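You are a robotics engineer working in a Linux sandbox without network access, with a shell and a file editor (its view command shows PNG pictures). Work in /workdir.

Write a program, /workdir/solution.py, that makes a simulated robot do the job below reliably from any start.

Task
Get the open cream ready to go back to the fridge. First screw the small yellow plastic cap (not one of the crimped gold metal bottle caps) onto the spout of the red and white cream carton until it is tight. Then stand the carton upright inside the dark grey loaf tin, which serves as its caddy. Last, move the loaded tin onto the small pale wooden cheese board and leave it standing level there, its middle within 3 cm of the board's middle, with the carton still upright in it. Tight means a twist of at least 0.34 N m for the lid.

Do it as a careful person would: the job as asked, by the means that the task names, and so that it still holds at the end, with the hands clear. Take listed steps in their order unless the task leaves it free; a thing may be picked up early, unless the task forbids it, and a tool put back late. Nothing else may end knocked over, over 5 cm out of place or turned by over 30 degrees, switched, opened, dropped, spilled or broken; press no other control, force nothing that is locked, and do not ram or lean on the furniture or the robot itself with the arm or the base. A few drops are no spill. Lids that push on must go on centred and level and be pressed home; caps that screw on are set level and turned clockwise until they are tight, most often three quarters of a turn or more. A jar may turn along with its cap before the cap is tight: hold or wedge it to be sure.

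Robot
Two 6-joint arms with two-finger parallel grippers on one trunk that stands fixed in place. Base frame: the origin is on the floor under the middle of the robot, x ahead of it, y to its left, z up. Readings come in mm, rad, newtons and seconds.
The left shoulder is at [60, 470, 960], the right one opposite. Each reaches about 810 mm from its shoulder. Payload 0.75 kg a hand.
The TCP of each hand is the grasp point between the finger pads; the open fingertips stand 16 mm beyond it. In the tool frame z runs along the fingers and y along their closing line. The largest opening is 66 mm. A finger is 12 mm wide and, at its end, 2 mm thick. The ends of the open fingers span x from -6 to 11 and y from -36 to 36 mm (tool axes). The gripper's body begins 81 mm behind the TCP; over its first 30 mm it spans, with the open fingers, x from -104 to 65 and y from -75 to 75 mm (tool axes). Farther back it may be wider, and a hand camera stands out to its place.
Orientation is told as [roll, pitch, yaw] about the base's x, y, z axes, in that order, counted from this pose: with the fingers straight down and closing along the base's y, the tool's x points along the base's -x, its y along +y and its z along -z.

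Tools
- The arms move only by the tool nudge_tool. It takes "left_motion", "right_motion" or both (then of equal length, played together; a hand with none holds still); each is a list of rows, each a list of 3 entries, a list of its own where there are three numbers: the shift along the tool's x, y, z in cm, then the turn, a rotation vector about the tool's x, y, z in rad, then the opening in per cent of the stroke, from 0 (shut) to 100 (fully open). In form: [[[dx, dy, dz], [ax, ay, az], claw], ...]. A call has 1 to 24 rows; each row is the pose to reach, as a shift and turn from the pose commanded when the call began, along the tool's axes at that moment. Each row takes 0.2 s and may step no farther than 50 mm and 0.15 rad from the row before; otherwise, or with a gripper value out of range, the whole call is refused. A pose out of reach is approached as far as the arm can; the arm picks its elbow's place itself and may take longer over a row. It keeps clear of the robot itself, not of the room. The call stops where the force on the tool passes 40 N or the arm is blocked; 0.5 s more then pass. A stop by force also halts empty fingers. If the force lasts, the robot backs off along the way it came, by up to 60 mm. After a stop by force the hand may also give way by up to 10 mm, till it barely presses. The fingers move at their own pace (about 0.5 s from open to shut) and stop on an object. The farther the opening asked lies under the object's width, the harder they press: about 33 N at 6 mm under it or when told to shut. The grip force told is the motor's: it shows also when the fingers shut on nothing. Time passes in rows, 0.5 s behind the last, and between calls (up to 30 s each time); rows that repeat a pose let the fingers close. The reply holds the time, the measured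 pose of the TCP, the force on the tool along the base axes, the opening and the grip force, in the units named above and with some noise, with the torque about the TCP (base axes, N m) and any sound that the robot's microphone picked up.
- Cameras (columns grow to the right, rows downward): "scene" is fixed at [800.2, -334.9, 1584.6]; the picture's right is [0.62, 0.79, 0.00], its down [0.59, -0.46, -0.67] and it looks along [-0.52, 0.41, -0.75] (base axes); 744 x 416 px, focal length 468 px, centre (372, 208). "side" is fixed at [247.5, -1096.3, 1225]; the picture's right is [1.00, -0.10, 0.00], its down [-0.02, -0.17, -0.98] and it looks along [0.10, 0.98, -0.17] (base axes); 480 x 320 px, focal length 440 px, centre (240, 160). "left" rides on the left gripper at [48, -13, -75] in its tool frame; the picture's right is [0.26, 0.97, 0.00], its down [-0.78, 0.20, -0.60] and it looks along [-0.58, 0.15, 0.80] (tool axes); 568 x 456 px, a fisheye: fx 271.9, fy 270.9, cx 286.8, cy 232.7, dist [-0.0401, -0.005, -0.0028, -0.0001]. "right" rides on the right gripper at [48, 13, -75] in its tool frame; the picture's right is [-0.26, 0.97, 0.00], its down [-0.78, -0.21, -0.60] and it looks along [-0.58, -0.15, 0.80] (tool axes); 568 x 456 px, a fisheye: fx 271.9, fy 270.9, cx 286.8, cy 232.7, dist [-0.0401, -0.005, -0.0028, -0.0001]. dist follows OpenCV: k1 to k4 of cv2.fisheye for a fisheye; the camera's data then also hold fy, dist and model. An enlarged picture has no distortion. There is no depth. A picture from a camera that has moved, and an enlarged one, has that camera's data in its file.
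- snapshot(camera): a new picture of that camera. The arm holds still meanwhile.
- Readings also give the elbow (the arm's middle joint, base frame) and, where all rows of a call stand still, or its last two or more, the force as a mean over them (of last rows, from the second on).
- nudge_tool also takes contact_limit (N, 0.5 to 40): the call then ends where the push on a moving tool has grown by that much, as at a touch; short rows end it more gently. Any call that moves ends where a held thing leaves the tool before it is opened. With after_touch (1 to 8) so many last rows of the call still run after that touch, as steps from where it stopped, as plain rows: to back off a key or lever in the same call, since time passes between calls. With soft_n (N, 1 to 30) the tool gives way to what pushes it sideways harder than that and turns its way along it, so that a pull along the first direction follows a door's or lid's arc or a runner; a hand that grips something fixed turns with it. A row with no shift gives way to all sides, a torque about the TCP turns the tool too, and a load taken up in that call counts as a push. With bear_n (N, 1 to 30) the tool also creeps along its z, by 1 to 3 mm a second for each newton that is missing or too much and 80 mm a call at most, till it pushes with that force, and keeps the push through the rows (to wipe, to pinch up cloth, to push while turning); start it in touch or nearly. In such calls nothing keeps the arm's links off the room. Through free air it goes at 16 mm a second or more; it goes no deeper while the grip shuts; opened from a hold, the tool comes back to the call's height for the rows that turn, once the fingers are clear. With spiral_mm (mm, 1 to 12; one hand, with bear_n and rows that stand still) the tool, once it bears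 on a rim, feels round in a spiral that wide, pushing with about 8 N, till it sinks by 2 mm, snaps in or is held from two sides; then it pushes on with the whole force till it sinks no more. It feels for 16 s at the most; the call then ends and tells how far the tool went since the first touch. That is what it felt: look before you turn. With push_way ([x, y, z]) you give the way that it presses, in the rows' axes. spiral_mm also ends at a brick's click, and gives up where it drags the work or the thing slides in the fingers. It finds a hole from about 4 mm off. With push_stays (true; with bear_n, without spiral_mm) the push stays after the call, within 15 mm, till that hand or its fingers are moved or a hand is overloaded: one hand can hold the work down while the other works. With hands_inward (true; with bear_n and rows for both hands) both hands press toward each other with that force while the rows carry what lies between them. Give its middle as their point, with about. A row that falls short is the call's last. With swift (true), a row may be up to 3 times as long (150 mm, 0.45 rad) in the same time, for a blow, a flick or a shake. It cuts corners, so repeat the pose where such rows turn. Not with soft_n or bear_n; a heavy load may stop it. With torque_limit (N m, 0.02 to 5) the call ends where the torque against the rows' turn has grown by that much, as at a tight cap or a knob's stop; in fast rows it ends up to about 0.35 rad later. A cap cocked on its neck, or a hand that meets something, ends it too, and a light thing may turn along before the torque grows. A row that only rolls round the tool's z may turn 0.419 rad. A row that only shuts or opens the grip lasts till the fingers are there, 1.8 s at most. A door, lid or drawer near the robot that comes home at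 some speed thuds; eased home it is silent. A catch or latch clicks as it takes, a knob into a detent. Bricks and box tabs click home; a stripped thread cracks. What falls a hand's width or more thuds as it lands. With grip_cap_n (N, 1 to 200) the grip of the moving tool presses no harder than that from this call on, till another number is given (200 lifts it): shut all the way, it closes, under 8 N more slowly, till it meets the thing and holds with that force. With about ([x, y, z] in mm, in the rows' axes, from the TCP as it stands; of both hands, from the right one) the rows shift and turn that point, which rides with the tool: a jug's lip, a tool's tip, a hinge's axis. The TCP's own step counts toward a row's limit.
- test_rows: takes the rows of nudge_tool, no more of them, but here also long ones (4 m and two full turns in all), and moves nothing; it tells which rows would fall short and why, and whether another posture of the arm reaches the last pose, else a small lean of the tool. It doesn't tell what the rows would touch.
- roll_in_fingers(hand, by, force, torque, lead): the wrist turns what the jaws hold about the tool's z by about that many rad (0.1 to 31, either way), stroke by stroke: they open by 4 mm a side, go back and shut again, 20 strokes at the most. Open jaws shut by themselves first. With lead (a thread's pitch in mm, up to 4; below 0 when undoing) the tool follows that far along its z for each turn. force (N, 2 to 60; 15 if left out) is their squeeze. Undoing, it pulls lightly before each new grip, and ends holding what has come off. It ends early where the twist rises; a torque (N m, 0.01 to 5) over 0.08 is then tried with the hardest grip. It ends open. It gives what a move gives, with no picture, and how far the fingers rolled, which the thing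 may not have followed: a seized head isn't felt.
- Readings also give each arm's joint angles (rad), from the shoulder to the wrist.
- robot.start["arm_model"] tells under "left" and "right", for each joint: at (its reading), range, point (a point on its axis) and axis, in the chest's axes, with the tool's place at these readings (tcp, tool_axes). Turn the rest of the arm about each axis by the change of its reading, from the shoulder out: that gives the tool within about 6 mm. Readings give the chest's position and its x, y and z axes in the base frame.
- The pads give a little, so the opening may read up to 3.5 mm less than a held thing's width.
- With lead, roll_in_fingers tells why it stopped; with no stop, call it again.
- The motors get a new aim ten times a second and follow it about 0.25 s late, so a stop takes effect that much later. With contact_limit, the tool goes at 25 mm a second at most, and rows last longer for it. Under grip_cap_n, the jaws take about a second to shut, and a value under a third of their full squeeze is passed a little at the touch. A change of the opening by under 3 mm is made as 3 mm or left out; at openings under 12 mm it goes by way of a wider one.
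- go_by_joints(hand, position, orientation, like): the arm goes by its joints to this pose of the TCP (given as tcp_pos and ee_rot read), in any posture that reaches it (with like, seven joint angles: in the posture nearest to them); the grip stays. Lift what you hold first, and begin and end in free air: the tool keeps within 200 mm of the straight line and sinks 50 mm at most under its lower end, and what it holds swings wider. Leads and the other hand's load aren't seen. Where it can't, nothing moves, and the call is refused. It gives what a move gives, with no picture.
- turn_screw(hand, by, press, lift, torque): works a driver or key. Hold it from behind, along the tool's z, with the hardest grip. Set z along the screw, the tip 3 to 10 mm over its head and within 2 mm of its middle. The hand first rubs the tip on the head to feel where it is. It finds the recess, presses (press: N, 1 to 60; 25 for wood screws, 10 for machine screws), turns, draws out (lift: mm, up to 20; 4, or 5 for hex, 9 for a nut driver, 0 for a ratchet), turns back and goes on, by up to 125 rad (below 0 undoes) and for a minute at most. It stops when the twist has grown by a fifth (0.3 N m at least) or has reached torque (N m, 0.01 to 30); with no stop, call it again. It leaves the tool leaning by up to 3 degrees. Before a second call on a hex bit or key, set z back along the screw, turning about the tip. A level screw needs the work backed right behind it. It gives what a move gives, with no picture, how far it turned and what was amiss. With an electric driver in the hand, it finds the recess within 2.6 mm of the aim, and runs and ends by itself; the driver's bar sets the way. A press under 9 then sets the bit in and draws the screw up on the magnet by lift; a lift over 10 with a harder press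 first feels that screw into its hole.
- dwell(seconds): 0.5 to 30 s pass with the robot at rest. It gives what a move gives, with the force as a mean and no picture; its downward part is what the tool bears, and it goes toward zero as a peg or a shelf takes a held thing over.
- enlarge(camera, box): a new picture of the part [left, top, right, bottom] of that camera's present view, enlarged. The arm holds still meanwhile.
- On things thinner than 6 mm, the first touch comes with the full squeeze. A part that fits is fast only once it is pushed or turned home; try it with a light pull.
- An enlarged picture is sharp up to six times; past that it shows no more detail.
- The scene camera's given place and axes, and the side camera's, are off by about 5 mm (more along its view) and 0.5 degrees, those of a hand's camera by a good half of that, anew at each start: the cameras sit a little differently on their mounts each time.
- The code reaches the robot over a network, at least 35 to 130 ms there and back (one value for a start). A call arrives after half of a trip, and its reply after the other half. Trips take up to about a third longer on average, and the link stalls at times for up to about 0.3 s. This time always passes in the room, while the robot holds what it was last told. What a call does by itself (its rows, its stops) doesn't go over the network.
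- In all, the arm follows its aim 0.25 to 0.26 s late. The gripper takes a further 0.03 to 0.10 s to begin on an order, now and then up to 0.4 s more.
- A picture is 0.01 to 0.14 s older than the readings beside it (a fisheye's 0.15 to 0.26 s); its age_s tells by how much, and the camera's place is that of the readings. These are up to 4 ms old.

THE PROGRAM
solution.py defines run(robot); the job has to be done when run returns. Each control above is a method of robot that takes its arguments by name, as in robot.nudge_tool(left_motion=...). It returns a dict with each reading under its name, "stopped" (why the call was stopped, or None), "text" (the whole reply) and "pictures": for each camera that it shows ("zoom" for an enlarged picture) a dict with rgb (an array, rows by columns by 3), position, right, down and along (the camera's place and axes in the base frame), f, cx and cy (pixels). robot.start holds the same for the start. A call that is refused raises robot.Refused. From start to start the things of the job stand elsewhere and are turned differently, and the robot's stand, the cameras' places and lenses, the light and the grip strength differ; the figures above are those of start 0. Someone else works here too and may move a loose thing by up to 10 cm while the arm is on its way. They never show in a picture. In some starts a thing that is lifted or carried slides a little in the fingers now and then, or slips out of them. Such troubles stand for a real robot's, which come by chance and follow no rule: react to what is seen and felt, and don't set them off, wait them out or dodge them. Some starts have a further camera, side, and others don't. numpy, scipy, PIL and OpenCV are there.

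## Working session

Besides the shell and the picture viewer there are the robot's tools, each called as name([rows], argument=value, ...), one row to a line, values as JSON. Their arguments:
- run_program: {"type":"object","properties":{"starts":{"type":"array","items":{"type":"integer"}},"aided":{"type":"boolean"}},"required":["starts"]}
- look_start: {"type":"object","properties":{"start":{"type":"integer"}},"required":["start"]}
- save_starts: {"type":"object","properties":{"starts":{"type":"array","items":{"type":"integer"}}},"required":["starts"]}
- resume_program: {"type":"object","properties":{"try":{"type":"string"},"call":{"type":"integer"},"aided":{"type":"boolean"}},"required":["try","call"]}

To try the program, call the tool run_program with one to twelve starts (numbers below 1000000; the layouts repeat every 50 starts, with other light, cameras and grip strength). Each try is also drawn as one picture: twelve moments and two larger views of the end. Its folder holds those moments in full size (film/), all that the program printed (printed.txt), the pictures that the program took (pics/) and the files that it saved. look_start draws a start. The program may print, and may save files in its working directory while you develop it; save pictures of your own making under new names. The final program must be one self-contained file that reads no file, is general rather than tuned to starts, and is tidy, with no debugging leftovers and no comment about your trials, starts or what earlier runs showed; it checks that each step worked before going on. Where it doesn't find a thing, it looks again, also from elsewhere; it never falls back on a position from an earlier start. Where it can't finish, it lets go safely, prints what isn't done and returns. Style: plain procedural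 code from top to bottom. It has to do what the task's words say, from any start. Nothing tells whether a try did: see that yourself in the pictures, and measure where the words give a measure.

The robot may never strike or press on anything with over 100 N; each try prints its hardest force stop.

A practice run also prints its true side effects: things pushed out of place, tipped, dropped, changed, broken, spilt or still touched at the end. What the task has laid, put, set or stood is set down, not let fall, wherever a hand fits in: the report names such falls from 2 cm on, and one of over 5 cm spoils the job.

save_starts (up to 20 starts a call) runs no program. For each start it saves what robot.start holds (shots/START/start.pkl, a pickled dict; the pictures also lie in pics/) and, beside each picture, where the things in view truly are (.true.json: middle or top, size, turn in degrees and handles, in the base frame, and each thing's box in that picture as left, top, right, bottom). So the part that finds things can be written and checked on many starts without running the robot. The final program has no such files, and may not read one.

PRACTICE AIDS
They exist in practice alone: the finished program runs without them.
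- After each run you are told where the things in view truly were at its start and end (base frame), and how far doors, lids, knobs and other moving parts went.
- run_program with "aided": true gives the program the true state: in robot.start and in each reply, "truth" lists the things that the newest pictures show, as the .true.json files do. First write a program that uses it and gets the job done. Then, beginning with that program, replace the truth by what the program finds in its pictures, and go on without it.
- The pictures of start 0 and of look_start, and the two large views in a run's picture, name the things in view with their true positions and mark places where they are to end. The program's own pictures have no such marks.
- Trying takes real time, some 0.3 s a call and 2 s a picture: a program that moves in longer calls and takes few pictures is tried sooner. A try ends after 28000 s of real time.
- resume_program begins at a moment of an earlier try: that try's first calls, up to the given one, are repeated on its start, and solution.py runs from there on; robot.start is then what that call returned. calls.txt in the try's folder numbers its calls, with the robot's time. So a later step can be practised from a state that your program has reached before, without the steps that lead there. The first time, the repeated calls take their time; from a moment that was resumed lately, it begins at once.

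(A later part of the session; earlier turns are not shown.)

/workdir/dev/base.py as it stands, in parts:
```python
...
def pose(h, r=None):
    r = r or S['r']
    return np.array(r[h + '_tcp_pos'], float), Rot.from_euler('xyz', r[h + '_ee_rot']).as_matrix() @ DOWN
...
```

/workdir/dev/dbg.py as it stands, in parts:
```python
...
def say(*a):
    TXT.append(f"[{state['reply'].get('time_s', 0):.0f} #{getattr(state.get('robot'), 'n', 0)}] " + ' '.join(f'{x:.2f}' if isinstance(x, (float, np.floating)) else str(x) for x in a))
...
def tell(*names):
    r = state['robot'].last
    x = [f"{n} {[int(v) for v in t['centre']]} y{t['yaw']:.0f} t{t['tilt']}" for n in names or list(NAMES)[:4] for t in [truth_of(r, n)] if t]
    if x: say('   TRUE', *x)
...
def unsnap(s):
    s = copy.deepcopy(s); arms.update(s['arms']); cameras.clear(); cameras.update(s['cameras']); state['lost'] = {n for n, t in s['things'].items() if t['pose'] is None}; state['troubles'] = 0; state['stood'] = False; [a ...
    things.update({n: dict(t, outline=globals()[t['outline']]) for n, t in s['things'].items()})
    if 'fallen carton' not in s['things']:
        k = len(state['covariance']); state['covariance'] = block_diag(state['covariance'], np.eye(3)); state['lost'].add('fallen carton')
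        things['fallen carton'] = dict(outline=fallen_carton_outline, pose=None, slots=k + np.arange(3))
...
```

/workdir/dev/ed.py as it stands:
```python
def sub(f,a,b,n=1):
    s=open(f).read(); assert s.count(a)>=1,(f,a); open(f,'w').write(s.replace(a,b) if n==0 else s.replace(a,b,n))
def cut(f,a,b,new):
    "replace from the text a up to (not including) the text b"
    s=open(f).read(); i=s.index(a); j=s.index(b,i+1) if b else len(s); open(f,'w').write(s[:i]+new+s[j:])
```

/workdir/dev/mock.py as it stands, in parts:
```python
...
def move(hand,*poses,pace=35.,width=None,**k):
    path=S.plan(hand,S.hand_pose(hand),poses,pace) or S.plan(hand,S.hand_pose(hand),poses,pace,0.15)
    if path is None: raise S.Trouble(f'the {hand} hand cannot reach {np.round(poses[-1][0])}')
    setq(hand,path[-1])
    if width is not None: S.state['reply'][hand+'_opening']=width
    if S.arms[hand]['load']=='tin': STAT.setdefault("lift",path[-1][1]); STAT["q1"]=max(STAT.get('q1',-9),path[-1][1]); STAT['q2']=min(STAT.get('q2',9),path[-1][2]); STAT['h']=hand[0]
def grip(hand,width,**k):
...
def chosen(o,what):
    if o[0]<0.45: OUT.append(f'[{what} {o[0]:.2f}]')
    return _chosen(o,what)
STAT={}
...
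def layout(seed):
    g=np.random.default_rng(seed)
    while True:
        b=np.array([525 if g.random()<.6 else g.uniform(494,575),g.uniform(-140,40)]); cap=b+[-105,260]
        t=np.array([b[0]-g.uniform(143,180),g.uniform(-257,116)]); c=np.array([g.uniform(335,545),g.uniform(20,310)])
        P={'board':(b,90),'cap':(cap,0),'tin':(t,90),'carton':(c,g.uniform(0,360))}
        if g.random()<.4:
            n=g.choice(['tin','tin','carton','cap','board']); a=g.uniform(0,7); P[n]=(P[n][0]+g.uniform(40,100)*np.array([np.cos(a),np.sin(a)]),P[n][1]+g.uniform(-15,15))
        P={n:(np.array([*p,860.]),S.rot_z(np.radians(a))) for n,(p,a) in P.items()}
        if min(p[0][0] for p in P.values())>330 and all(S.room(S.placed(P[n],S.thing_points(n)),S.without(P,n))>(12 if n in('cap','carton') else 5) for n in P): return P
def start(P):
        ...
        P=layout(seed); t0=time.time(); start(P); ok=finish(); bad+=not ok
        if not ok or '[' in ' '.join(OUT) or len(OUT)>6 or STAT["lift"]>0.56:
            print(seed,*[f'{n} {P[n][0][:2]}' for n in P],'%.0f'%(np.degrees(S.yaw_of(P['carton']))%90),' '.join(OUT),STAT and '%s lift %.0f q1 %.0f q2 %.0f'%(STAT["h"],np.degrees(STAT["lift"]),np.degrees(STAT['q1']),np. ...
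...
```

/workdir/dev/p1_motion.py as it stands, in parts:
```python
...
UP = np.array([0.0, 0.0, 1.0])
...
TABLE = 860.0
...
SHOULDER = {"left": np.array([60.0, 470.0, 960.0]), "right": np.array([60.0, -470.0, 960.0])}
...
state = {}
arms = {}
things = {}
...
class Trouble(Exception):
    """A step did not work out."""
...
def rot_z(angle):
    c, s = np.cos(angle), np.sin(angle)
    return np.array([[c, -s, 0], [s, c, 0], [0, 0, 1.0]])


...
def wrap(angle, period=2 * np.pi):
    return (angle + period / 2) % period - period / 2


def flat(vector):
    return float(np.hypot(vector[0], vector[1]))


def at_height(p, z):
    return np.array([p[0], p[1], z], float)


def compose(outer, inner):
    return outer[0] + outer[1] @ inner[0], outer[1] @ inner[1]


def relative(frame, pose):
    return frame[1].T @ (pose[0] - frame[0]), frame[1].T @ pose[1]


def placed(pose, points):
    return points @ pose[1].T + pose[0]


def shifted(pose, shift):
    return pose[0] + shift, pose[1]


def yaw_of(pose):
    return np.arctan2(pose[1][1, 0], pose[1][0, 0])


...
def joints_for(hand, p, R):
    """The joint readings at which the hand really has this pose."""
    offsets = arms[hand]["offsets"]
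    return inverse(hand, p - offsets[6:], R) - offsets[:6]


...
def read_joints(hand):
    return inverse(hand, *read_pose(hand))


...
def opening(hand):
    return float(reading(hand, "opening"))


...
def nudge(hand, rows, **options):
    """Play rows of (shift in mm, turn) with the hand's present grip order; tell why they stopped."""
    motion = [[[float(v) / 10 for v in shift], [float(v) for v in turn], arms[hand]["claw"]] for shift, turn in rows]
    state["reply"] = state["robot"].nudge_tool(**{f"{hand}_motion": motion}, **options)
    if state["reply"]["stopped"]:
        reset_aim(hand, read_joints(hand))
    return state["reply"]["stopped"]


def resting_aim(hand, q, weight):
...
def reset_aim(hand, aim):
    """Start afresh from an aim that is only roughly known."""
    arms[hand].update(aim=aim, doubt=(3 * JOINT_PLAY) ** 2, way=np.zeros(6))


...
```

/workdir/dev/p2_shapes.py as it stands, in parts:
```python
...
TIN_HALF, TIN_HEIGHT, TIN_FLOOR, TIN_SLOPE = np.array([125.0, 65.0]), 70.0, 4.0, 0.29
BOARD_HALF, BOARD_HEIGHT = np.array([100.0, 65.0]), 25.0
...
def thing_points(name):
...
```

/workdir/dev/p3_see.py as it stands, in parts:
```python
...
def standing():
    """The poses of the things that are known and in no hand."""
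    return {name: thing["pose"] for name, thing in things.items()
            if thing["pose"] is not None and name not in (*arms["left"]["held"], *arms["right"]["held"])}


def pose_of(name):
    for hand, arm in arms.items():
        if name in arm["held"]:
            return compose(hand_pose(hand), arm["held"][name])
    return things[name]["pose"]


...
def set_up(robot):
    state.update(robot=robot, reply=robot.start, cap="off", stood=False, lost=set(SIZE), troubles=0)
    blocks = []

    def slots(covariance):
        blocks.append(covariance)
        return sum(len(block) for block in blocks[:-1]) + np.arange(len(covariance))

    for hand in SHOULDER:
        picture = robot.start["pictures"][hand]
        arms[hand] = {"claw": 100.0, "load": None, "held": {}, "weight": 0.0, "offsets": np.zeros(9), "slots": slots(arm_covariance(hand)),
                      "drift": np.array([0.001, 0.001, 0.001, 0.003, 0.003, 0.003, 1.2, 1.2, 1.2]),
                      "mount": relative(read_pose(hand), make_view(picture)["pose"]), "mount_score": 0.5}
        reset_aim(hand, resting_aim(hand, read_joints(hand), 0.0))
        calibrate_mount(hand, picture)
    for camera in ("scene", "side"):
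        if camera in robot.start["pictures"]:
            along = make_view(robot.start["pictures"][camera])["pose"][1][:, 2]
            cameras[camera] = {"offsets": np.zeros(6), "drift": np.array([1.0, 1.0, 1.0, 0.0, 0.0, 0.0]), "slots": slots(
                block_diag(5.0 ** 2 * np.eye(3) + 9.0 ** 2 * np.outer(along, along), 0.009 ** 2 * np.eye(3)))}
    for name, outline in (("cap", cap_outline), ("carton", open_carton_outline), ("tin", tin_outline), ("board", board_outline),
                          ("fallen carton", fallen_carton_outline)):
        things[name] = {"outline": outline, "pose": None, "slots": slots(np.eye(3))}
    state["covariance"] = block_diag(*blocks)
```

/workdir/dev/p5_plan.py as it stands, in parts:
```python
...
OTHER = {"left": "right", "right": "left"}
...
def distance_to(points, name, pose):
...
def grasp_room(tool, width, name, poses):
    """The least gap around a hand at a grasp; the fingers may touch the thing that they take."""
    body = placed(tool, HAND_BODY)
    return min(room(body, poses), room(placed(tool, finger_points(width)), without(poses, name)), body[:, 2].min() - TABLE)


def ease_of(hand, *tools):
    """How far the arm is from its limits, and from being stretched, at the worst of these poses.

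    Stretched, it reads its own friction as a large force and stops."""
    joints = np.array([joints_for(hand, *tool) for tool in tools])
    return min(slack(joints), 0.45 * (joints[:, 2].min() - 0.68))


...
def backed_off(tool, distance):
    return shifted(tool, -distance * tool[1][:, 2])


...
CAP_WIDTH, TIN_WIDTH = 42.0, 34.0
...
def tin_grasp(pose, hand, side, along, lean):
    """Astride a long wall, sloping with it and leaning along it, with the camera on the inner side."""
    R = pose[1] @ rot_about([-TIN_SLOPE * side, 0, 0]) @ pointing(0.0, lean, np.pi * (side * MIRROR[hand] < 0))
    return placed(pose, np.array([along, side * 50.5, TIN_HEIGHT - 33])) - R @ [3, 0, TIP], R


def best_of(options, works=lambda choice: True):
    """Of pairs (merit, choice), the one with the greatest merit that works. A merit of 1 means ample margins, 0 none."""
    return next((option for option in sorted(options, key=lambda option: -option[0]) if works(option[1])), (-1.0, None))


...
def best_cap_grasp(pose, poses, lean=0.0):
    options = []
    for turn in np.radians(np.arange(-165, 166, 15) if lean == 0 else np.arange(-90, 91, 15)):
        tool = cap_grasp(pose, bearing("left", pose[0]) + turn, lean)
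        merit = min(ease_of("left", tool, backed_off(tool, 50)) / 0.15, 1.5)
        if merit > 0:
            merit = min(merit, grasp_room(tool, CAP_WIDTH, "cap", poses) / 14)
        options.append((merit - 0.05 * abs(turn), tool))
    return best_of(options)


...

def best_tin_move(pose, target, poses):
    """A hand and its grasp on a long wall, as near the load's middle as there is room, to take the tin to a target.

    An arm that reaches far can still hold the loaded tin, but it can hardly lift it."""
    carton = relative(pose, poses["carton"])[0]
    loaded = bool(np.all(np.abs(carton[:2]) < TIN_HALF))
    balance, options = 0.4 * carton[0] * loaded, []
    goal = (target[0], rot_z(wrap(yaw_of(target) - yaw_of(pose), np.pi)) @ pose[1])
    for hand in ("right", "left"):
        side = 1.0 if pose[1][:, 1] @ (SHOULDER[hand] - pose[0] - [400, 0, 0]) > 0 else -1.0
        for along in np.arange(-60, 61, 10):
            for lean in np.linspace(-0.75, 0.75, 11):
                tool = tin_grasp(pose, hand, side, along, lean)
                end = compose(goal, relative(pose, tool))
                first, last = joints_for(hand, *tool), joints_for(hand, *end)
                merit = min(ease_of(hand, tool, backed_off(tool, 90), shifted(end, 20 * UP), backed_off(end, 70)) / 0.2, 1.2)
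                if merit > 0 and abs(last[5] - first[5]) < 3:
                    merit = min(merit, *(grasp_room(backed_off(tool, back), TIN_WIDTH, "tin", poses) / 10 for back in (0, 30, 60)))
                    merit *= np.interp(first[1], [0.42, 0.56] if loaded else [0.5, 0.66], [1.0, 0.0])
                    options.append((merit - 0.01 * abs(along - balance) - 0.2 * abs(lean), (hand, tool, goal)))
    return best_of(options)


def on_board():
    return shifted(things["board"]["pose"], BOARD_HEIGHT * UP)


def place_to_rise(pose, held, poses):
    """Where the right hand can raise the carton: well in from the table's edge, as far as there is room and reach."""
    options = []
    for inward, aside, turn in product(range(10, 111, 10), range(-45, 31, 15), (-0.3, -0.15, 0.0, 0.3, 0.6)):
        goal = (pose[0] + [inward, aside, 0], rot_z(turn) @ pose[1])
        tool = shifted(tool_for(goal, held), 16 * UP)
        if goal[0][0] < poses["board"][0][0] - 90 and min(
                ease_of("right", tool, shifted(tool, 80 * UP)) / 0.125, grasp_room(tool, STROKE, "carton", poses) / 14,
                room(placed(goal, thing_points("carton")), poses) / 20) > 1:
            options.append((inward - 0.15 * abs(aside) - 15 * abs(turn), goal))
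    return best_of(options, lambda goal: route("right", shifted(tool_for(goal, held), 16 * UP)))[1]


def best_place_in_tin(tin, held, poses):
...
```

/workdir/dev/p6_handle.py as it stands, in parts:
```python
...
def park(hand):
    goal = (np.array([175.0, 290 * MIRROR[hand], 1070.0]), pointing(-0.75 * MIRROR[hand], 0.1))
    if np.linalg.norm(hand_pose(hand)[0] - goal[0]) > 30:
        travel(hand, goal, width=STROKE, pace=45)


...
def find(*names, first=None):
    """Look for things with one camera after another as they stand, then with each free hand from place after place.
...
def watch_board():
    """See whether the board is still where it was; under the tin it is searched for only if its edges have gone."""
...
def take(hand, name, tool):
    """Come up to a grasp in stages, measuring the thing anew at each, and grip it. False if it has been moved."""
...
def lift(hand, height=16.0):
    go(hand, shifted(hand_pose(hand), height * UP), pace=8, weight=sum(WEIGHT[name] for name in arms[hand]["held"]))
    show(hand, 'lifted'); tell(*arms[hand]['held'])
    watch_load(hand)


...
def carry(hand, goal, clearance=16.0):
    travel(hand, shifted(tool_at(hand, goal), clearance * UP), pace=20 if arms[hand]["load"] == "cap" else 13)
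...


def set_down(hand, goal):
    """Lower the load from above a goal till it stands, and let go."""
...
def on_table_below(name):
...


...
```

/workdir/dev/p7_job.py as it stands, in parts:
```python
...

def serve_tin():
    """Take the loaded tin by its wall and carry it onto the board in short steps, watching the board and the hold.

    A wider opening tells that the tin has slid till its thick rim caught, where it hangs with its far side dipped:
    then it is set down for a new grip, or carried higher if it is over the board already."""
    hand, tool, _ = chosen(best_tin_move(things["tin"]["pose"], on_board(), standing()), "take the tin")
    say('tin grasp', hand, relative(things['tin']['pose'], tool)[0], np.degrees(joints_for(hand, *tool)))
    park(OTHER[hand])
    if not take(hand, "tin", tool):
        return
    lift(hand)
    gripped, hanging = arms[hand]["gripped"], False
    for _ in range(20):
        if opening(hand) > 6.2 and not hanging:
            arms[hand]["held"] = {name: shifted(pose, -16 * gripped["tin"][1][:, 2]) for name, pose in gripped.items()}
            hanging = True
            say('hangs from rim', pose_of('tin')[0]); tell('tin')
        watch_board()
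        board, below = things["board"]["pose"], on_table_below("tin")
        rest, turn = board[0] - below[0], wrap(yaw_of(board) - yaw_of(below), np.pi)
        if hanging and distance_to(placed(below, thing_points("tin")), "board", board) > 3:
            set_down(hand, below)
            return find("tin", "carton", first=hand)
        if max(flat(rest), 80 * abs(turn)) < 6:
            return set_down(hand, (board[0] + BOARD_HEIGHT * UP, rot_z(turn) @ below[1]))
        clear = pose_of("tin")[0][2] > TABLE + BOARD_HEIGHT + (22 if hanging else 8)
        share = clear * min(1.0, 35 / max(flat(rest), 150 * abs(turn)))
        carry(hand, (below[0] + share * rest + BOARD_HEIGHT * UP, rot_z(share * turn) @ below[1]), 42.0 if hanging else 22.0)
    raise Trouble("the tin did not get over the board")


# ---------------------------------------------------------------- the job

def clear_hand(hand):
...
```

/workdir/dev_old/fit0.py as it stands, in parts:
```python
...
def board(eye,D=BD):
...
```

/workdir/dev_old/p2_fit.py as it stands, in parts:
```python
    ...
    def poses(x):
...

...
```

```bash
cd /workdir/dev && python3 - <<'E'
from ed import *
sub('p1_motion.py','''        reset_aim(hand, read_joints(hand))
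    return state["reply"]["stopped"]
''','''        reset_aim(hand, read_joints(hand))
        arms[hand]["lifting limit"] -= 0.012 * (arms[hand]["load"] == "tin")
    return state["reply"]["stopped"]
''')
sub('p3_see.py','''"mount_score": 0.5}''','''"mount_score": 0.5, "lifting limit": 0.56}''')
cut('p5_plan.py','def best_tin_move(','def place_to_rise(','''def best_tin_move(pose, target, poses):
    """A hand and its grasp on a long wall, as near the load's middle as there is room, to take the tin to a target.

    An arm that reaches far can still hold the tin, but it cannot lift it past a limit of its shoulder's angle."""
    carton, options = relative(pose, poses["carton"])[0], []
    loaded = bool(np.all(np.abs(carton[:2]) < TIN_HALF))
    goal = (target[0], rot_z(wrap(yaw_of(target) - yaw_of(pose), np.pi)) @ pose[1])
    for hand in ("right", "left"):
        side = 1.0 if pose[1][:, 1] @ (SHOULDER[hand] - pose[0] - [400, 0, 0]) > 0 else -1.0
        limit = arms[hand]["lifting limit"] + 0.1 * (not loaded)
        for along in np.arange(-60, 61, 10):
            for lean in np.linspace(-0.75, 0.75, 11):
                tool = tin_grasp(pose, hand, side, along, lean)
                end = compose(goal, relative(pose, tool))
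                first, last = joints_for(hand, *tool), joints_for(hand, *end)
                if first[1] > limit or abs(last[5] - first[5]) > 3:
                    continue
                merit = min(ease_of(hand, tool, backed_off(tool, 90), shifted(end, 20 * UP), backed_off(end, 70)) / 0.2, 1.2)
                if merit > 0:
                    merit = min(merit, *(grasp_room(backed_off(tool, back), TIN_WIDTH, "tin", poses) / 10 for back in (0, 30, 60)))
                    merit *= min((limit - first[1]) / 0.14, 1.0)
                    options.append((merit - 0.01 * abs(along - 0.4 * carton[0] * loaded) - 0.2 * abs(lean), (hand, tool, goal)))
    return best_of(options)


def on_board():
    return shifted(things["board"]["pose"], BOARD_HEIGHT * UP)


def best_tin_relay(poses):
    """A move of the loaded tin along the table's edge, to a place from which a hand can lift it onto the board."""
    options, tin = [], poses["tin"]
    for y in range(-70, 71, 20):
        stop = (np.array([tin[0][0], y, TABLE]), rot_z(wrap(np.pi / 2 - yaw_of(tin), np.pi)) @ tin[1])
        if abs(y - tin[0][1]) > 25 and distance_to(placed(stop, thing_points("tin")), "board", poses["board"]) > 6:
            merit, move = best_tin_move(tin, stop, poses)
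            there = {**poses, "tin": stop, "carton": compose(stop, relative(tin, poses["carton"]))}
            if merit > 0.2:
                options.append((min(merit, best_tin_move(stop, on_board(), there)[0]) - 0.1, move))
    return best_of(options)


def best_tin_ways(*layouts):
    """For each layout the next move of the loaded tin: onto the board, or by a relay if that is hard in all of them."""
    ways = [best_tin_move(poses["tin"], on_board(), poses) for poses in layouts]
    if best_of(ways)[0] < 0.5:
        ways = [best_of([way, best_tin_relay(poses)]) for way, poses in zip(ways, layouts)]
    return ways


''')
sub('p5_plan.py','''    options = []
    for along in (55, -55):
        p = placed(tin, np.array([along, 0.0, TIN_FLOOR]))
        onward = best_tin_move(tin, on_board(), {**standing(), "carton": (p, tin[1])})[0]
''','''    options, ends = [], placed(tin, np.array([[55, 0, TIN_FLOOR], [-55, 0, TIN_FLOOR]]))
    for p, (onward, _) in zip(ends, best_tin_ways(*({**standing(), "carton": (p, tin[1])} for p in ends))):
''')
cut('p7_job.py','def serve_tin():','# ---------------------------------------------------------------- the job','''def serve_tin():
    """Take the loaded tin by its wall and carry it onto the board, or toward it, in short steps, watching the board and the hold.

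    A wider opening tells that the tin has slid till its thick rim caught, where it hangs with its far side dipped:
    then it is set down for a new grip, or carried higher if it is over the board already."""
    hand, tool, goal = chosen(best_tin_ways(standing())[0], "take the tin")
    say('tin grasp', hand, relative(things['tin']['pose'], tool)[0], np.degrees(joints_for(hand, *tool)), 'to', goal[0])
    park(OTHER[hand])
    if not take(hand, "tin", tool):
        return
    lift(hand)
    gripped, hanging, relay = arms[hand]["gripped"], False, goal[0][2] < TABLE + 1
    for _ in range(20):
        if opening(hand) > 6.2 and not hanging:
            arms[hand]["held"] = {name: shifted(pose, -16 * gripped["tin"][1][:, 2]) for name, pose in gripped.items()}
            hanging = True
            say('hangs from rim', pose_of('tin')[0]); tell('tin')
        watch_board()
        goal, below = goal if relay else on_board(), on_table_below("tin")
        rest, turn = goal[0] - below[0], wrap(yaw_of(goal) - yaw_of(below), np.pi)
        if hanging and distance_to(placed(below, thing_points("tin")), "board", things["board"]["pose"]) > 3:
            set_down(hand, below)
            return find("tin", "carton", first=hand)
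        if max(flat(rest), 80 * abs(turn)) < 6:
            set_down(hand, (goal[0], rot_z(turn) @ below[1]))
            return relay and find("tin", "carton", first=hand)
        clear = pose_of("tin")[0][2] > goal[0][2] + (22 if hanging else 8)
        share = clear * min(1.0, 35 / max(flat(rest), 150 * abs(turn)))
        carry(hand, (at_height(below[0] + share * rest, goal[0][2]), rot_z(share * turn) @ below[1]), 42.0 if hanging else 22.0)
    raise Trouble("the tin did not get over the board")


''')
sub('dbg.py',"[a.setdefault('gripped', dict(a['held'])) for a in arms.values()];","[a.setdefault('gripped', dict(a['held'])) and 0 or a.setdefault('lifting limit', 0.56) for a in arms.values()];")
sub('mock.py','''if S.arms[hand]['load']=='tin': STAT.setdefault("lift",path[-1][1]);''','''if S.arms[hand]['load']=='tin' and 'carton' in S.arms[hand]['held']:
        if STAT.get('h')!=hand[0]: STAT["lift"]=max(STAT.get("lift",-9),path[-1][1])
       ''')
sub('mock.py','''b=np.array([525 if g.random()<.6 else g.uniform(494,575),g.uniform(-140,40)])''','''b=np.array([g.choice([525,575,g.uniform(494,575)]),g.uniform(-140,55)])''')
sub('mock.py','''c=np.array([g.uniform(335,545),g.uniform(20,310)])''','''c=np.array([b[0]+g.uniform(-200,25),g.uniform(20,310)])''')
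sub('mock.py','''STAT["lift"]>0.56''','''STAT["lift"]>0.47''')
sub('mock.py','''if min(p[0][0] for p in P.values())>330''','''if min(p[0][0] for p in P.values())>b[0]-200''')
E
grep -n "STAT\[\"lift\"\]=" -B1 -A2 mock.py | cut -c1-200; cd .. && sh b.sh && (timeout 560 python3 dev/mock.py 0 45 > /tmp/m1.txt 2>&1 & timeout 560 python3 dev/mock.py 45 90 > /tmp/m2.txt 2>&1; wait; cat /tmp/m1.txt /tmp/m2.txt | cut -c1-240)
```

```text
17-    if S.arms[hand]['load']=='tin' and 'carton' in S.arms[hand]['held']:
18:        if STAT.get('h')!=hand[0]: STAT["lift"]=max(STAT.get("lift",-9),path[-1][1])
19-        STAT["q1"]=max(STAT.get('q1',-9),path[-1][1]); STAT['q2']=min(STAT.get('q2',9),path[-1][2]); STAT['h']=hand[0]
20-def grip(hand,width,**k):
9 board [594. -20.] cap [420. 312.] tin [ 353. -139.] carton [484. 107.] 87 l:carton r:carton l:cap [take the tin 0.13] r:tin r lift -1 q1 49 q2 47 8s
19 board [670. -74.] cap [470. 173.] tin [ 430. -141.] carton [537. 246.] 14 l:cap l:carton r:carton l:cap [stand the carton in the tin 0.13] [take the tin -0.19] TROUBLE there is no room to take the tin {} 7s
bad 1 of 45
bad 0 of 45
```

run_program(starts=[32,132,232,33,141,143,116,103])

```text
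start 32: the program ran to its end; ended at 280 s after 163 calls; force stops 0; side effects: none; picture: runs/053_start32/film.png
truly, at the start (base frame, mm): light cream carton middle [446.0, 242.0, 926.0], turned 68.0 degrees; loaf tin top [407.0, 56.0, 864.0], turned 90.0 degrees; loaf tin middle [407.0, 56.0, 895.0], turned 90.0 degrees; cheese board middle [575.0, 46.0, 872.0], turned 90.0 degrees; lid middle [470.0, 306.0, 865.0], turned 90.0 degrees
truly, at the end (base frame, mm): light cream carton middle [569.0, -10.0, 955.0], turned 7.0 degrees; loaf tin top [578.0, 43.0, 889.0], turned 87.0 degrees; loaf tin middle [578.0, 43.0, 920.0], turned 87.0 degrees; cheese board middle [575.0, 46.0, 872.0], turned 90.0 degrees
done

start 132: the program ran to its end; ended at 273 s after 162 calls; force stops 0; side effects: none; picture: runs/053_start132/film.png
truly, at the start (base frame, mm): light cream carton middle [446.0, 242.0, 926.0], turned 68.0 degrees; loaf tin top [407.0, 56.0, 864.0], turned 90.0 degrees; loaf tin middle [407.0, 56.0, 895.0], turned 90.0 degrees; cheese board middle [575.0, 46.0, 872.0], turned 90.0 degrees; lid middle [470.0, 306.0, 865.0], turned 90.0 degrees; butter dish middle [700.0, 166.0, 872.0], turned 90.0 degrees
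truly, at the end (base frame, mm): light cream carton middle [570.0, -4.0, 955.0], turned -47.0 degrees; loaf tin top [577.0, 46.0, 889.0], turned 87.0 degrees; loaf tin middle [577.0, 46.0, 920.0], turned 87.0 degrees; cheese board middle [575.0, 46.0, 872.0], turned 90.0 degrees
done

start 232: the program ran to its end; ended at 290 s after 164 calls; force stops 0; side effects: none; picture: runs/053_start232/film.png
truly, at the start (base frame, mm): light cream carton middle [446.0, 242.0, 926.0], turned 68.0 degrees; loaf tin top [407.0, 56.0, 864.0], turned 90.0 degrees; loaf tin middle [407.0, 56.0, 895.0], turned 90.0 degrees; cheese board middle [575.0, 46.0, 872.0], turned 90.0 degrees; lid middle [470.0, 306.0, 865.0], turned 90.0 degrees
truly, at the end (base frame, mm): light cream carton middle [569.0, 3.0, 955.0], turned -44.0 degrees; loaf tin top [579.0, 52.0, 889.0], turned 89.0 degrees; loaf tin middle [579.0, 52.0, 920.0], turned 89.0 degrees; cheese board middle [575.0, 46.0, 872.0], turned 90.0 degrees
done

start 33: the program ran to its end; ended at 198 s after 121 calls; force stops 0; side effects: none; picture: runs/053_start33/film.png
truly, at the start (base frame, mm): light cream carton middle [482.0, 296.0, 926.0], turned -165.0 degrees; loaf tin top [381.0, -66.0, 864.0], turned 90.0 degrees; loaf tin middle [381.0, -66.0, 895.0], turned 90.0 degrees; cheese board middle [525.0, 8.0, 872.0], turned 90.0 degrees; lid middle [420.0, 268.0, 865.0], turned 90.0 degrees; crown cap middle [615.0, -564.0, 863.0], turned 90.0 degrees; walnut middle [635.0, -395.0, 875.0], turned 90.0 degrees
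truly, at the end (base frame, mm): light cream carton middle [514.0, 66.0, 955.0], turned 84.0 degrees; loaf tin top [528.0, 6.0, 889.0], turned 90.0 degrees; loaf tin middle [528.0, 6.0, 920.0], turned 90.0 degrees; cheese board middle [525.0, 8.0, 872.0], turned 90.0 degrees; lid middle [514.0, 66.0, 1020.0], turned -110.0 degrees
done

start 141: the program ran to its end; ended at 371 s after 222 calls; force stops 0; side effects: none; picture: runs/053_start141/film.png
truly, at the start (base frame, mm): light cream carton middle [516.0, 219.0, 926.0], turned -87.0 degrees; loaf tin top [411.0, -34.0, 864.0], turned 90.0 degrees; loaf tin middle [411.0, -34.0, 895.0], turned 90.0 degrees; cheese board middle [575.0, 31.0, 872.0], turned 90.0 degrees; lid middle [470.0, 291.0, 865.0], turned 90.0 degrees; butter dish middle [700.0, 151.0, 872.0], turned 90.0 degrees
truly, at the end (base frame, mm): light cream carton middle [589.0, -40.0, 955.0], turned 104.0 degrees; loaf tin top [579.0, 24.0, 889.0], turned 88.0 degrees; loaf tin middle [579.0, 24.0, 920.0], turned 88.0 degrees; cheese board middle [577.0, 31.0, 872.0], turned 89.0 degrees
done

start 143: the program ran to its end; ended at 226 s after 139 calls; force stops 0; side effects: none; picture: runs/053_start143/film.png
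truly, at the start (base frame, mm): light cream carton middle [406.0, 192.0, 926.0], turned -5.0 degrees; loaf tin top [397.0, -156.0, 864.0], turned 90.0 degrees; loaf tin middle [397.0, -156.0, 895.0], turned 90.0 degrees; cheese board middle [559.0, 29.0, 872.0], turned 90.0 degrees; lid middle [470.0, 251.0, 865.0], turned 90.0 degrees; butter dish middle [700.0, 111.0, 872.0], turned 90.0 degrees
truly, at the end (base frame, mm): light cream carton middle [544.0, 94.0, 955.0], turned -94.0 degrees; loaf tin top [560.0, 34.0, 889.0], turned 93.0 degrees; loaf tin middle [560.0, 34.0, 920.0], turned 93.0 degrees; cheese board middle [559.0, 29.0, 872.0], turned 90.0 degrees; lid middle [544.0, 94.0, 1020.0], turned -65.0 degrees
done

start 116: the program ran to its end; ended at 196 s after 120 calls; force stops 0; side effects: none; picture: runs/053_start116/film.png
truly, at the start (base frame, mm): light cream carton middle [517.0, 284.0, 926.0], turned -4.0 degrees; loaf tin top [377.0, -51.0, 864.0], turned 90.0 degrees; loaf tin middle [377.0, -51.0, 895.0], turned 90.0 degrees; cheese board middle [525.0, 33.0, 872.0], turned 90.0 degrees; kitchen scale tare button middle [615.0, 806.0, 879.0], slid to -0.0 (shut 0.0, open 2.0); crown cap middle [615.0, -564.0, 863.0], turned 90.0 degrees; walnut middle [635.0, -395.0, 875.0], turned 90.0 degrees
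truly, at the end (base frame, mm): light cream carton middle [516.0, -20.0, 955.0], turned -114.0 degrees; loaf tin top [529.0, 30.0, 889.0], turned 89.0 degrees; loaf tin middle [529.0, 30.0, 920.0], turned 89.0 degrees; cheese board middle [525.0, 33.0, 872.0], turned 90.0 degrees; lid middle [516.0, -20.0, 1020.0], turned -122.0 degrees
truly, parts that move: kitchen scale tare button slides from 0 (shut) to 2 (open) mm: -0 at the start, -0 to -0 on the way, -0 at the end
done

start 103: the program ran to its end; ended at 209 s after 129 calls; force stops 0; side effects: none; picture: runs/053_start103/film.png
truly, at the start (base frame, mm): light cream carton middle [502.0, 252.0, 926.0], turned 45.0 degrees; loaf tin top [374.0, -36.0, 864.0], turned 90.0 degrees; loaf tin middle [374.0, -36.0, 895.0], turned 90.0 degrees; cheese board middle [525.0, 7.0, 872.0], turned 90.0 degrees; lid middle [420.0, 267.0, 865.0], turned 90.0 degrees; butter dish middle [650.0, 127.0, 872.0], turned 90.0 degrees
truly, at the end (base frame, mm): light cream carton middle [516.0, 66.0, 955.0], turned -12.0 degrees; loaf tin top [524.0, 9.0, 889.0], turned 92.0 degrees; loaf tin middle [524.0, 9.0, 920.0], turned 92.0 degrees; cheese board middle [525.0, 7.0, 872.0], turned 90.0 degrees; lid middle [516.0, 66.0, 1020.0], turned 71.0 degrees
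done
```

```bash
cd /workdir && for s in 141 32; do echo == $s; grep -v "candidate\|seen\|load \|covered" runs/053_start$s/trace.txt | awk '/tin grasp/{f=1} f' | cut -c1-150 | grep -v "over \[" | head -48; done
```

```text
== 141
[148 #92] tin grasp right [44.6 54.9 51.7] [ 58.4  24.7  86.4 -10.9  52.7 151.9] to [414.4 -50.  860. ]
[170 #101] close on tin miss [ 0.3 -0.9  1.1]
[171 #102] gripped r p [358.7 -44.4 913.1] F [-2.7 -6.   0.4] M [0.2, 0.0, 0.09] o 4.20 g 33.10 q5 152.30 
[173 #103] lifted r p [359.9 -42.3 927.8] F [ 4.3 10.1 -3.4] M [-0.4, 0.59, -0.27] o 4.00 g 33.20 q5 152.09 
[182 #111] low r p [360.   -5.7 925.9] F [-0.1  2.4  2.2] M [-0.49, 0.55, -0.27] o 4.00 g 33.20 q5 152.82 
[184 #112] down [359.2  -5.8 912.7] goal [414.4 -50.  860. ] r p [356.8  -5.9 911.4] F [-2.2 -6.8 -3.2] M [0.14, -0.02, 0.34] o 4.00 g 33.60 q5 152.25
[186 #113] let go r p [356.6  -5.9 911.4] F [ 0.1  0.5 -0.2] M [-0.13, -0.06, 0.01] o 34.00 g 0.10 q5 152.16 
[201 #122] tin grasp left [51.5 53.8 48. ] [ -57.5   24.5   94.3  -10.    23.9 -130.3] to [575.6  34.6 885. ]
[215 #129] close on tin miss [ 1.3 -1.6 -0.8]
[216 #130] gripped l p [358.5  -0.4 906.4] F [ 0.2 -0.5  0.1] M [0.1, 0.25, -0.02] o 3.70 g 32.70 q5 -129.66 
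[217 #131] lifted l p [359.8  -1.9 913.5] F [  0.5  -0.9 -11.7] M [0.26, 0.18, 0.02] o 3.70 g 33.00 q5 -131.60 
[254 #154] hangs from rim [452.3 -37.1 899.8]
[295 #178] low l p [392.3   6.7 948.2] F [ 0.7 -1.6  6.6] M [0.32, 0.07, -0.16] o 9.30 g 32.90 q5 -124.87 
[298 #179] down [394.5  11.3 922.7] goal [450.5 -38.  860. ] l p [392.6  12.8 928.7] F [-5.3  4.6  4.1] M [-0.47, -0.14, 0.07] o 8.90 g 33.10 q5 -124.
[300 #180] let go l p [393.9  14.4 925.6] F [-0.1 -1.7  3.8] M [-0.06, -0.21, 0.01] o 33.90 g 0.00 q5 -124.17 
[302 #183] tin grasp right [-73.1  53.3  46.3] [ 35.8  15.3 113.7  67.7  28.   62.5] to [576.3  33.1 885. ]
[323 #191] close on tin miss [-2.1 -0.3  1.2]
[324 #192] gripped r p [400.4 -99.5 911.2] F [4.1 3.3 5.8] M [-0.79, 0.06, 0.23] o 5.30 g 32.90 q5 63.80 
[326 #193] lifted r p [400.  -98.1 918.6] F [ -0.3   1.5 -11.5] M [-0.22, 0.27, -0.27] o 5.20 g 33.00 q5 70.02 
[353 #212] low r p [522.8 -36.7 947. ] F [1.  0.7 2.3] M [-0.47, 0.62, 0.29] o 5.20 g 32.70 q5 95.05 
[356 #213] down [521.4 -38.5 933.4] goal [575.9  33.5 885. ] r p [523.1 -38.8 935.3] F [0.2 3.2 0.3] M [0.6, -0.07, -0.39] o 5.10 g 33.30 q5 92.15 
[357 #214] let go r p [523.  -39.6 934.9] F [-1.2 -1.2 -1.5] M [0.08, 0.01, 0.01] o 34.10 g 0.10 q5 92.49 
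[368 #222] REAL {'snapshot': 163, 'nudge_tool': 948, 'enlarge': 45} cpu 80.74
== 32
[182 #105] tin grasp right [ 7.  55.1 52.3] [ 56.8  17.2  98.2 -19.6  55.1 152.7] to [408.2 -30.  860. ]
[202 #113] close on tin miss [-0.4 -0.7  0.6]
[203 #114] gripped r p [ 352.6 -123.6  912.9] F [-1.2 -2.1  0.5] M [0.12, 0.1, 0.05] o 3.90 g 33.00 q5 152.58 
[205 #115] lifted r p [ 353.8 -125.1  923.9] F [ -0.1   1.7 -10.2] M [0.11, 0.51, -0.11] o 3.90 g 32.60 q5 151.78 
[218 #123] low r p [354.1 -20.6 927.5] F [3.2 5.1 1.6] M [-0.12, 0.57, -0.12] o 3.90 g 33.10 q5 158.52 
[220 #124] down [352.9 -22.6 912.9] goal [408.2 -30.  860. ] r p [349.8 -21.1 912.5] F [3.  5.8 5.4] M [-0.33, 0.11, -0.1] o 3.90 g 33.00 q5 158.97 
[221 #125] let go r p [348.5 -20.4 912. ] F [2.  4.2 2.5] M [-0.1, -0.07, -0.05] o 33.90 g 0.00 q5 158.81 
[223 #128] tin grasp left [21.5 53.8 48. ] [ -56.    24.2   94.6  -17.    24.4 -131.2] to [576.9  45.1 885. ]
[241 #136] close on tin miss [ 0.7 -1.  -1.6]
[243 #137] gripped l p [349.1  -5.  905.6] F [-0.8 -1.2  1.2] M [-0.18, 0.07, 0.03] o 3.60 g 33.30 q5 -132.53 
[244 #138] lifted l p [349.9  -5.6 912.6] F [ 1.5 -2.  -9.7] M [0.54, 0.44, -0.1] o 3.60 g 33.40 q5 -135.39 
[265 #154] low l p [521.9  64.2 944.8] F [ 2.7 -1.5  1.1] M [0.56, 0.67, -0.23] o 3.60 g 33.00 q5 -108.58 
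[267 #155] down [522.4  66.8 931.4] goal [575.7  45.5 885. ] l p [523.5  68.2 931.7] F [ 3.9 -3.3  2.7] M [-0.56, 0.12, 0.11] o 3.60 g 33.40 q5 -107.0
[268 #156] let go l p [523.1  69.7 929.9] F [ 9.3 -5.5  3.2] M [0.07, 0.38, -0.12] o 33.50 g 0.00 q5 -106.45 
[279 #163] REAL {'snapshot': 59, 'nudge_tool': 749, 'enlarge': 12} cpu 40.18
```

View /workdir/runs/053_start141/film.png

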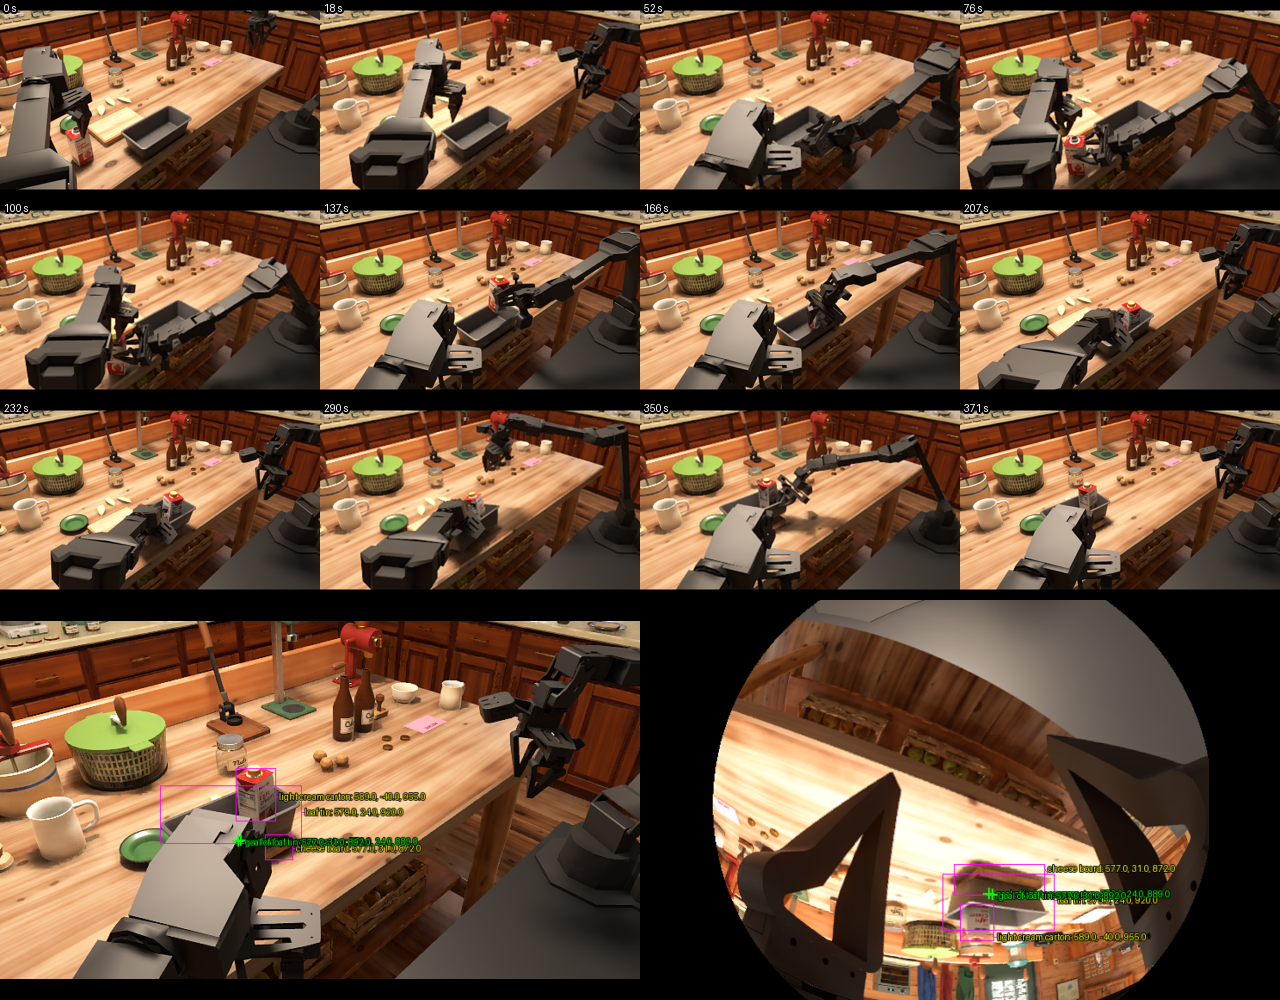

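```bash
cd /workdir && grep -v "candidate\|load " runs/053_start141/trace.txt | awk -F'#' '{split($2,a,"]"); if ((a[1]>=84 && a[1]<=156) || (a[1]>=176 && a[1]<=192)) print}' | cut -c1-135 | sed 's/ F \[.*o / o /' | head -75
```

```text
[136 #84] over [ 395.2 -140.1 1036.2] r p [ 395.6 -140.4 1038.8] o 53.80 g 15.60 q5 -69.47 
[136 #87]   seen scene tin [412.6 -88.6] 89 q0.74
[141 #88] low r p [ 392.1 -136.6  965.2] o 53.80 g 15.70 q5 -57.80 
[144 #89] down [ 395.1 -139.6  950.3] goal [ 412.1 -143.5  864. ] r p [ 392.  -140.   950.2] F [-1.7 -4.9  1.6] M [0.08, -0.05, 0.42] o
[145 #90] let go r p [ 391.9 -140.   950.3] o 65.70 g 0.10 q5 -55.20 
[148 #92]   seen right carton [ 407.  -133.1] -103 q0.50 tin [414.4 -91.3] 90 q0.61
[148 #92] tin grasp right [44.6 54.9 51.7] [ 58.4  24.7  86.4 -10.9  52.7 151.9] to [414.4 -50.  860. ]
[163 #96]   seen scene tin [414.6 -90.9] 90 q0.78
[163 #96]   seen scene tin [414.6 -90.7] 90 q0.85
[163 #97]   seen right tin [413.6 -88.8] 90 q0.49 board [575.5  34.4] 90 q0.44
[166 #99]   seen scene tin [413.6 -88.9] 90 q0.70
[166 #100]   seen right tin [413.7 -89.1] 90 q0.52
[170 #101] close on tin miss [ 0.3 -0.9  1.1]
[171 #102] gripped r p [358.7 -44.4 913.1] o 4.20 g 33.10 q5 152.30 
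[173 #103] lifted r p [359.9 -42.3 927.8] o 4.00 g 33.20 q5 152.09 
[173 #106]   seen left board [575.2  34.4] 90 q0.43
[177 #107] over [359.2  -7.7 934.7] r p [359.6  -7.2 936.5] o 4.00 g 33.00 q5 153.16 
[177 #110]   seen left board [574.8  34.5] 90 q0.45
[182 #111] low r p [360.   -5.7 925.9] o 4.00 g 33.20 q5 152.82 
[184 #112] down [359.2  -5.8 912.7] goal [414.4 -50.  860. ] r p [356.8  -5.9 911.4] o 4.00 g 
[186 #113] let go r p [356.6  -5.9 911.4] o 34.00 g 0.10 q5 152.16 
[188 #115]   seen right tin [414.1 -51.1] 93 q0.49
[188 #116]   seen scene tin [414.4 -51.1] 93 q0.61
[188 #117]   seen scene+ tin [414.3 -50.8] 93 q0.63
[188 #118]   seen left board [574.3  34.6] 90 q0.42
[198 #121]   seen left carton [407.9 -94.7] -102 q0.43 tin [414.4 -51.8] 92 q0.68 board [575.6  34.6] 90 q0.69
[201 #122] tin grasp left [51.5 53.8 48. ] [ -57.5   24.5   94.3  -10.    23.9 -130.3] to [575.6  34.6 885. ]
[207 #124]   seen scene tin [414.5 -51.7] 92 q0.51 carton [407.6 -96. ] -102 q0.38
[207 #125]   seen left tin [414.8 -51.2] 92 q0.57
[210 #127]   seen scene tin [414.6 -51.2] 92 q0.53 carton [407.7 -96. ] -102 q0.39
[210 #128]   seen left tin [414.  -50.6] 92 q0.64 carton [408.9 -96.1] -102 q0.44
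[215 #129] close on tin miss [ 1.3 -1.6 -0.8]
[216 #130] gripped l p [358.5  -0.4 906.4] o 3.70 g 32.70 q5 -129.66 
[217 #131] lifted l p [359.8  -1.9 913.5] o 3.70 g 33.00 q5 -131.60 
[227 #138]   seen right board [576.1  33.8] 90 q0.52
[231 #140] over [359.7  -2.6 953.7] l p [359.6  -3.6 947.6] o 3.70 g 33.00 q5 -135.14 
[249 #152]   seen right board [576.2  33.7] 90 q0.59
[254 #154] over [391.5  14.1 953.7] l p [395.9  13.3 961.4] o 9.30 g 32.90 q5 -126.11 
[254 #154] hangs from rim [452.3 -37.1 899.8]
[290 #176]   seen right board [576.3  33.2] 90 q0.60
[295 #178] low l p [392.3   6.7 948.2] o 9.30 g 32.90 q5 -124.87 
[298 #179] down [394.5  11.3 922.7] goal [450.5 -38.  860. ] l p [392.6  12.8 928.7] o 8.90 g
[300 #180] let go l p [393.9  14.4 925.6] o 33.90 g 0.00 q5 -124.17 
[302 #182]   seen left tin [452.9 -36.5] 91 q0.58
[302 #183]   seen scene carton [471.1 -96.3] 21 q0.40
[302 #183] tin grasp right [-73.1  53.3  46.3] [ 35.8  15.3 113.7  67.7  28.   62.5] to [576.3  33.1 885. ]
[315 #186]   seen scene tin [454.  -29.4] 91 q0.69 carton [470.8 -95.9] 20 q0.44
[315 #187]   seen right carton [469.8 -94.1] 21 q0.54
[319 #189]   seen scene tin [453.2 -27.9] 91 q0.66 carton [469.7 -94.1] 21 q0.45
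[319 #190]   seen right carton [469.6 -94. ] 20 q0.58
[323 #191] close on tin miss [-2.1 -0.3  1.2]
[324 #192] gripped r p [400.4 -99.5 911.2] o 5.30 g 32.90 q5 63.80 
```

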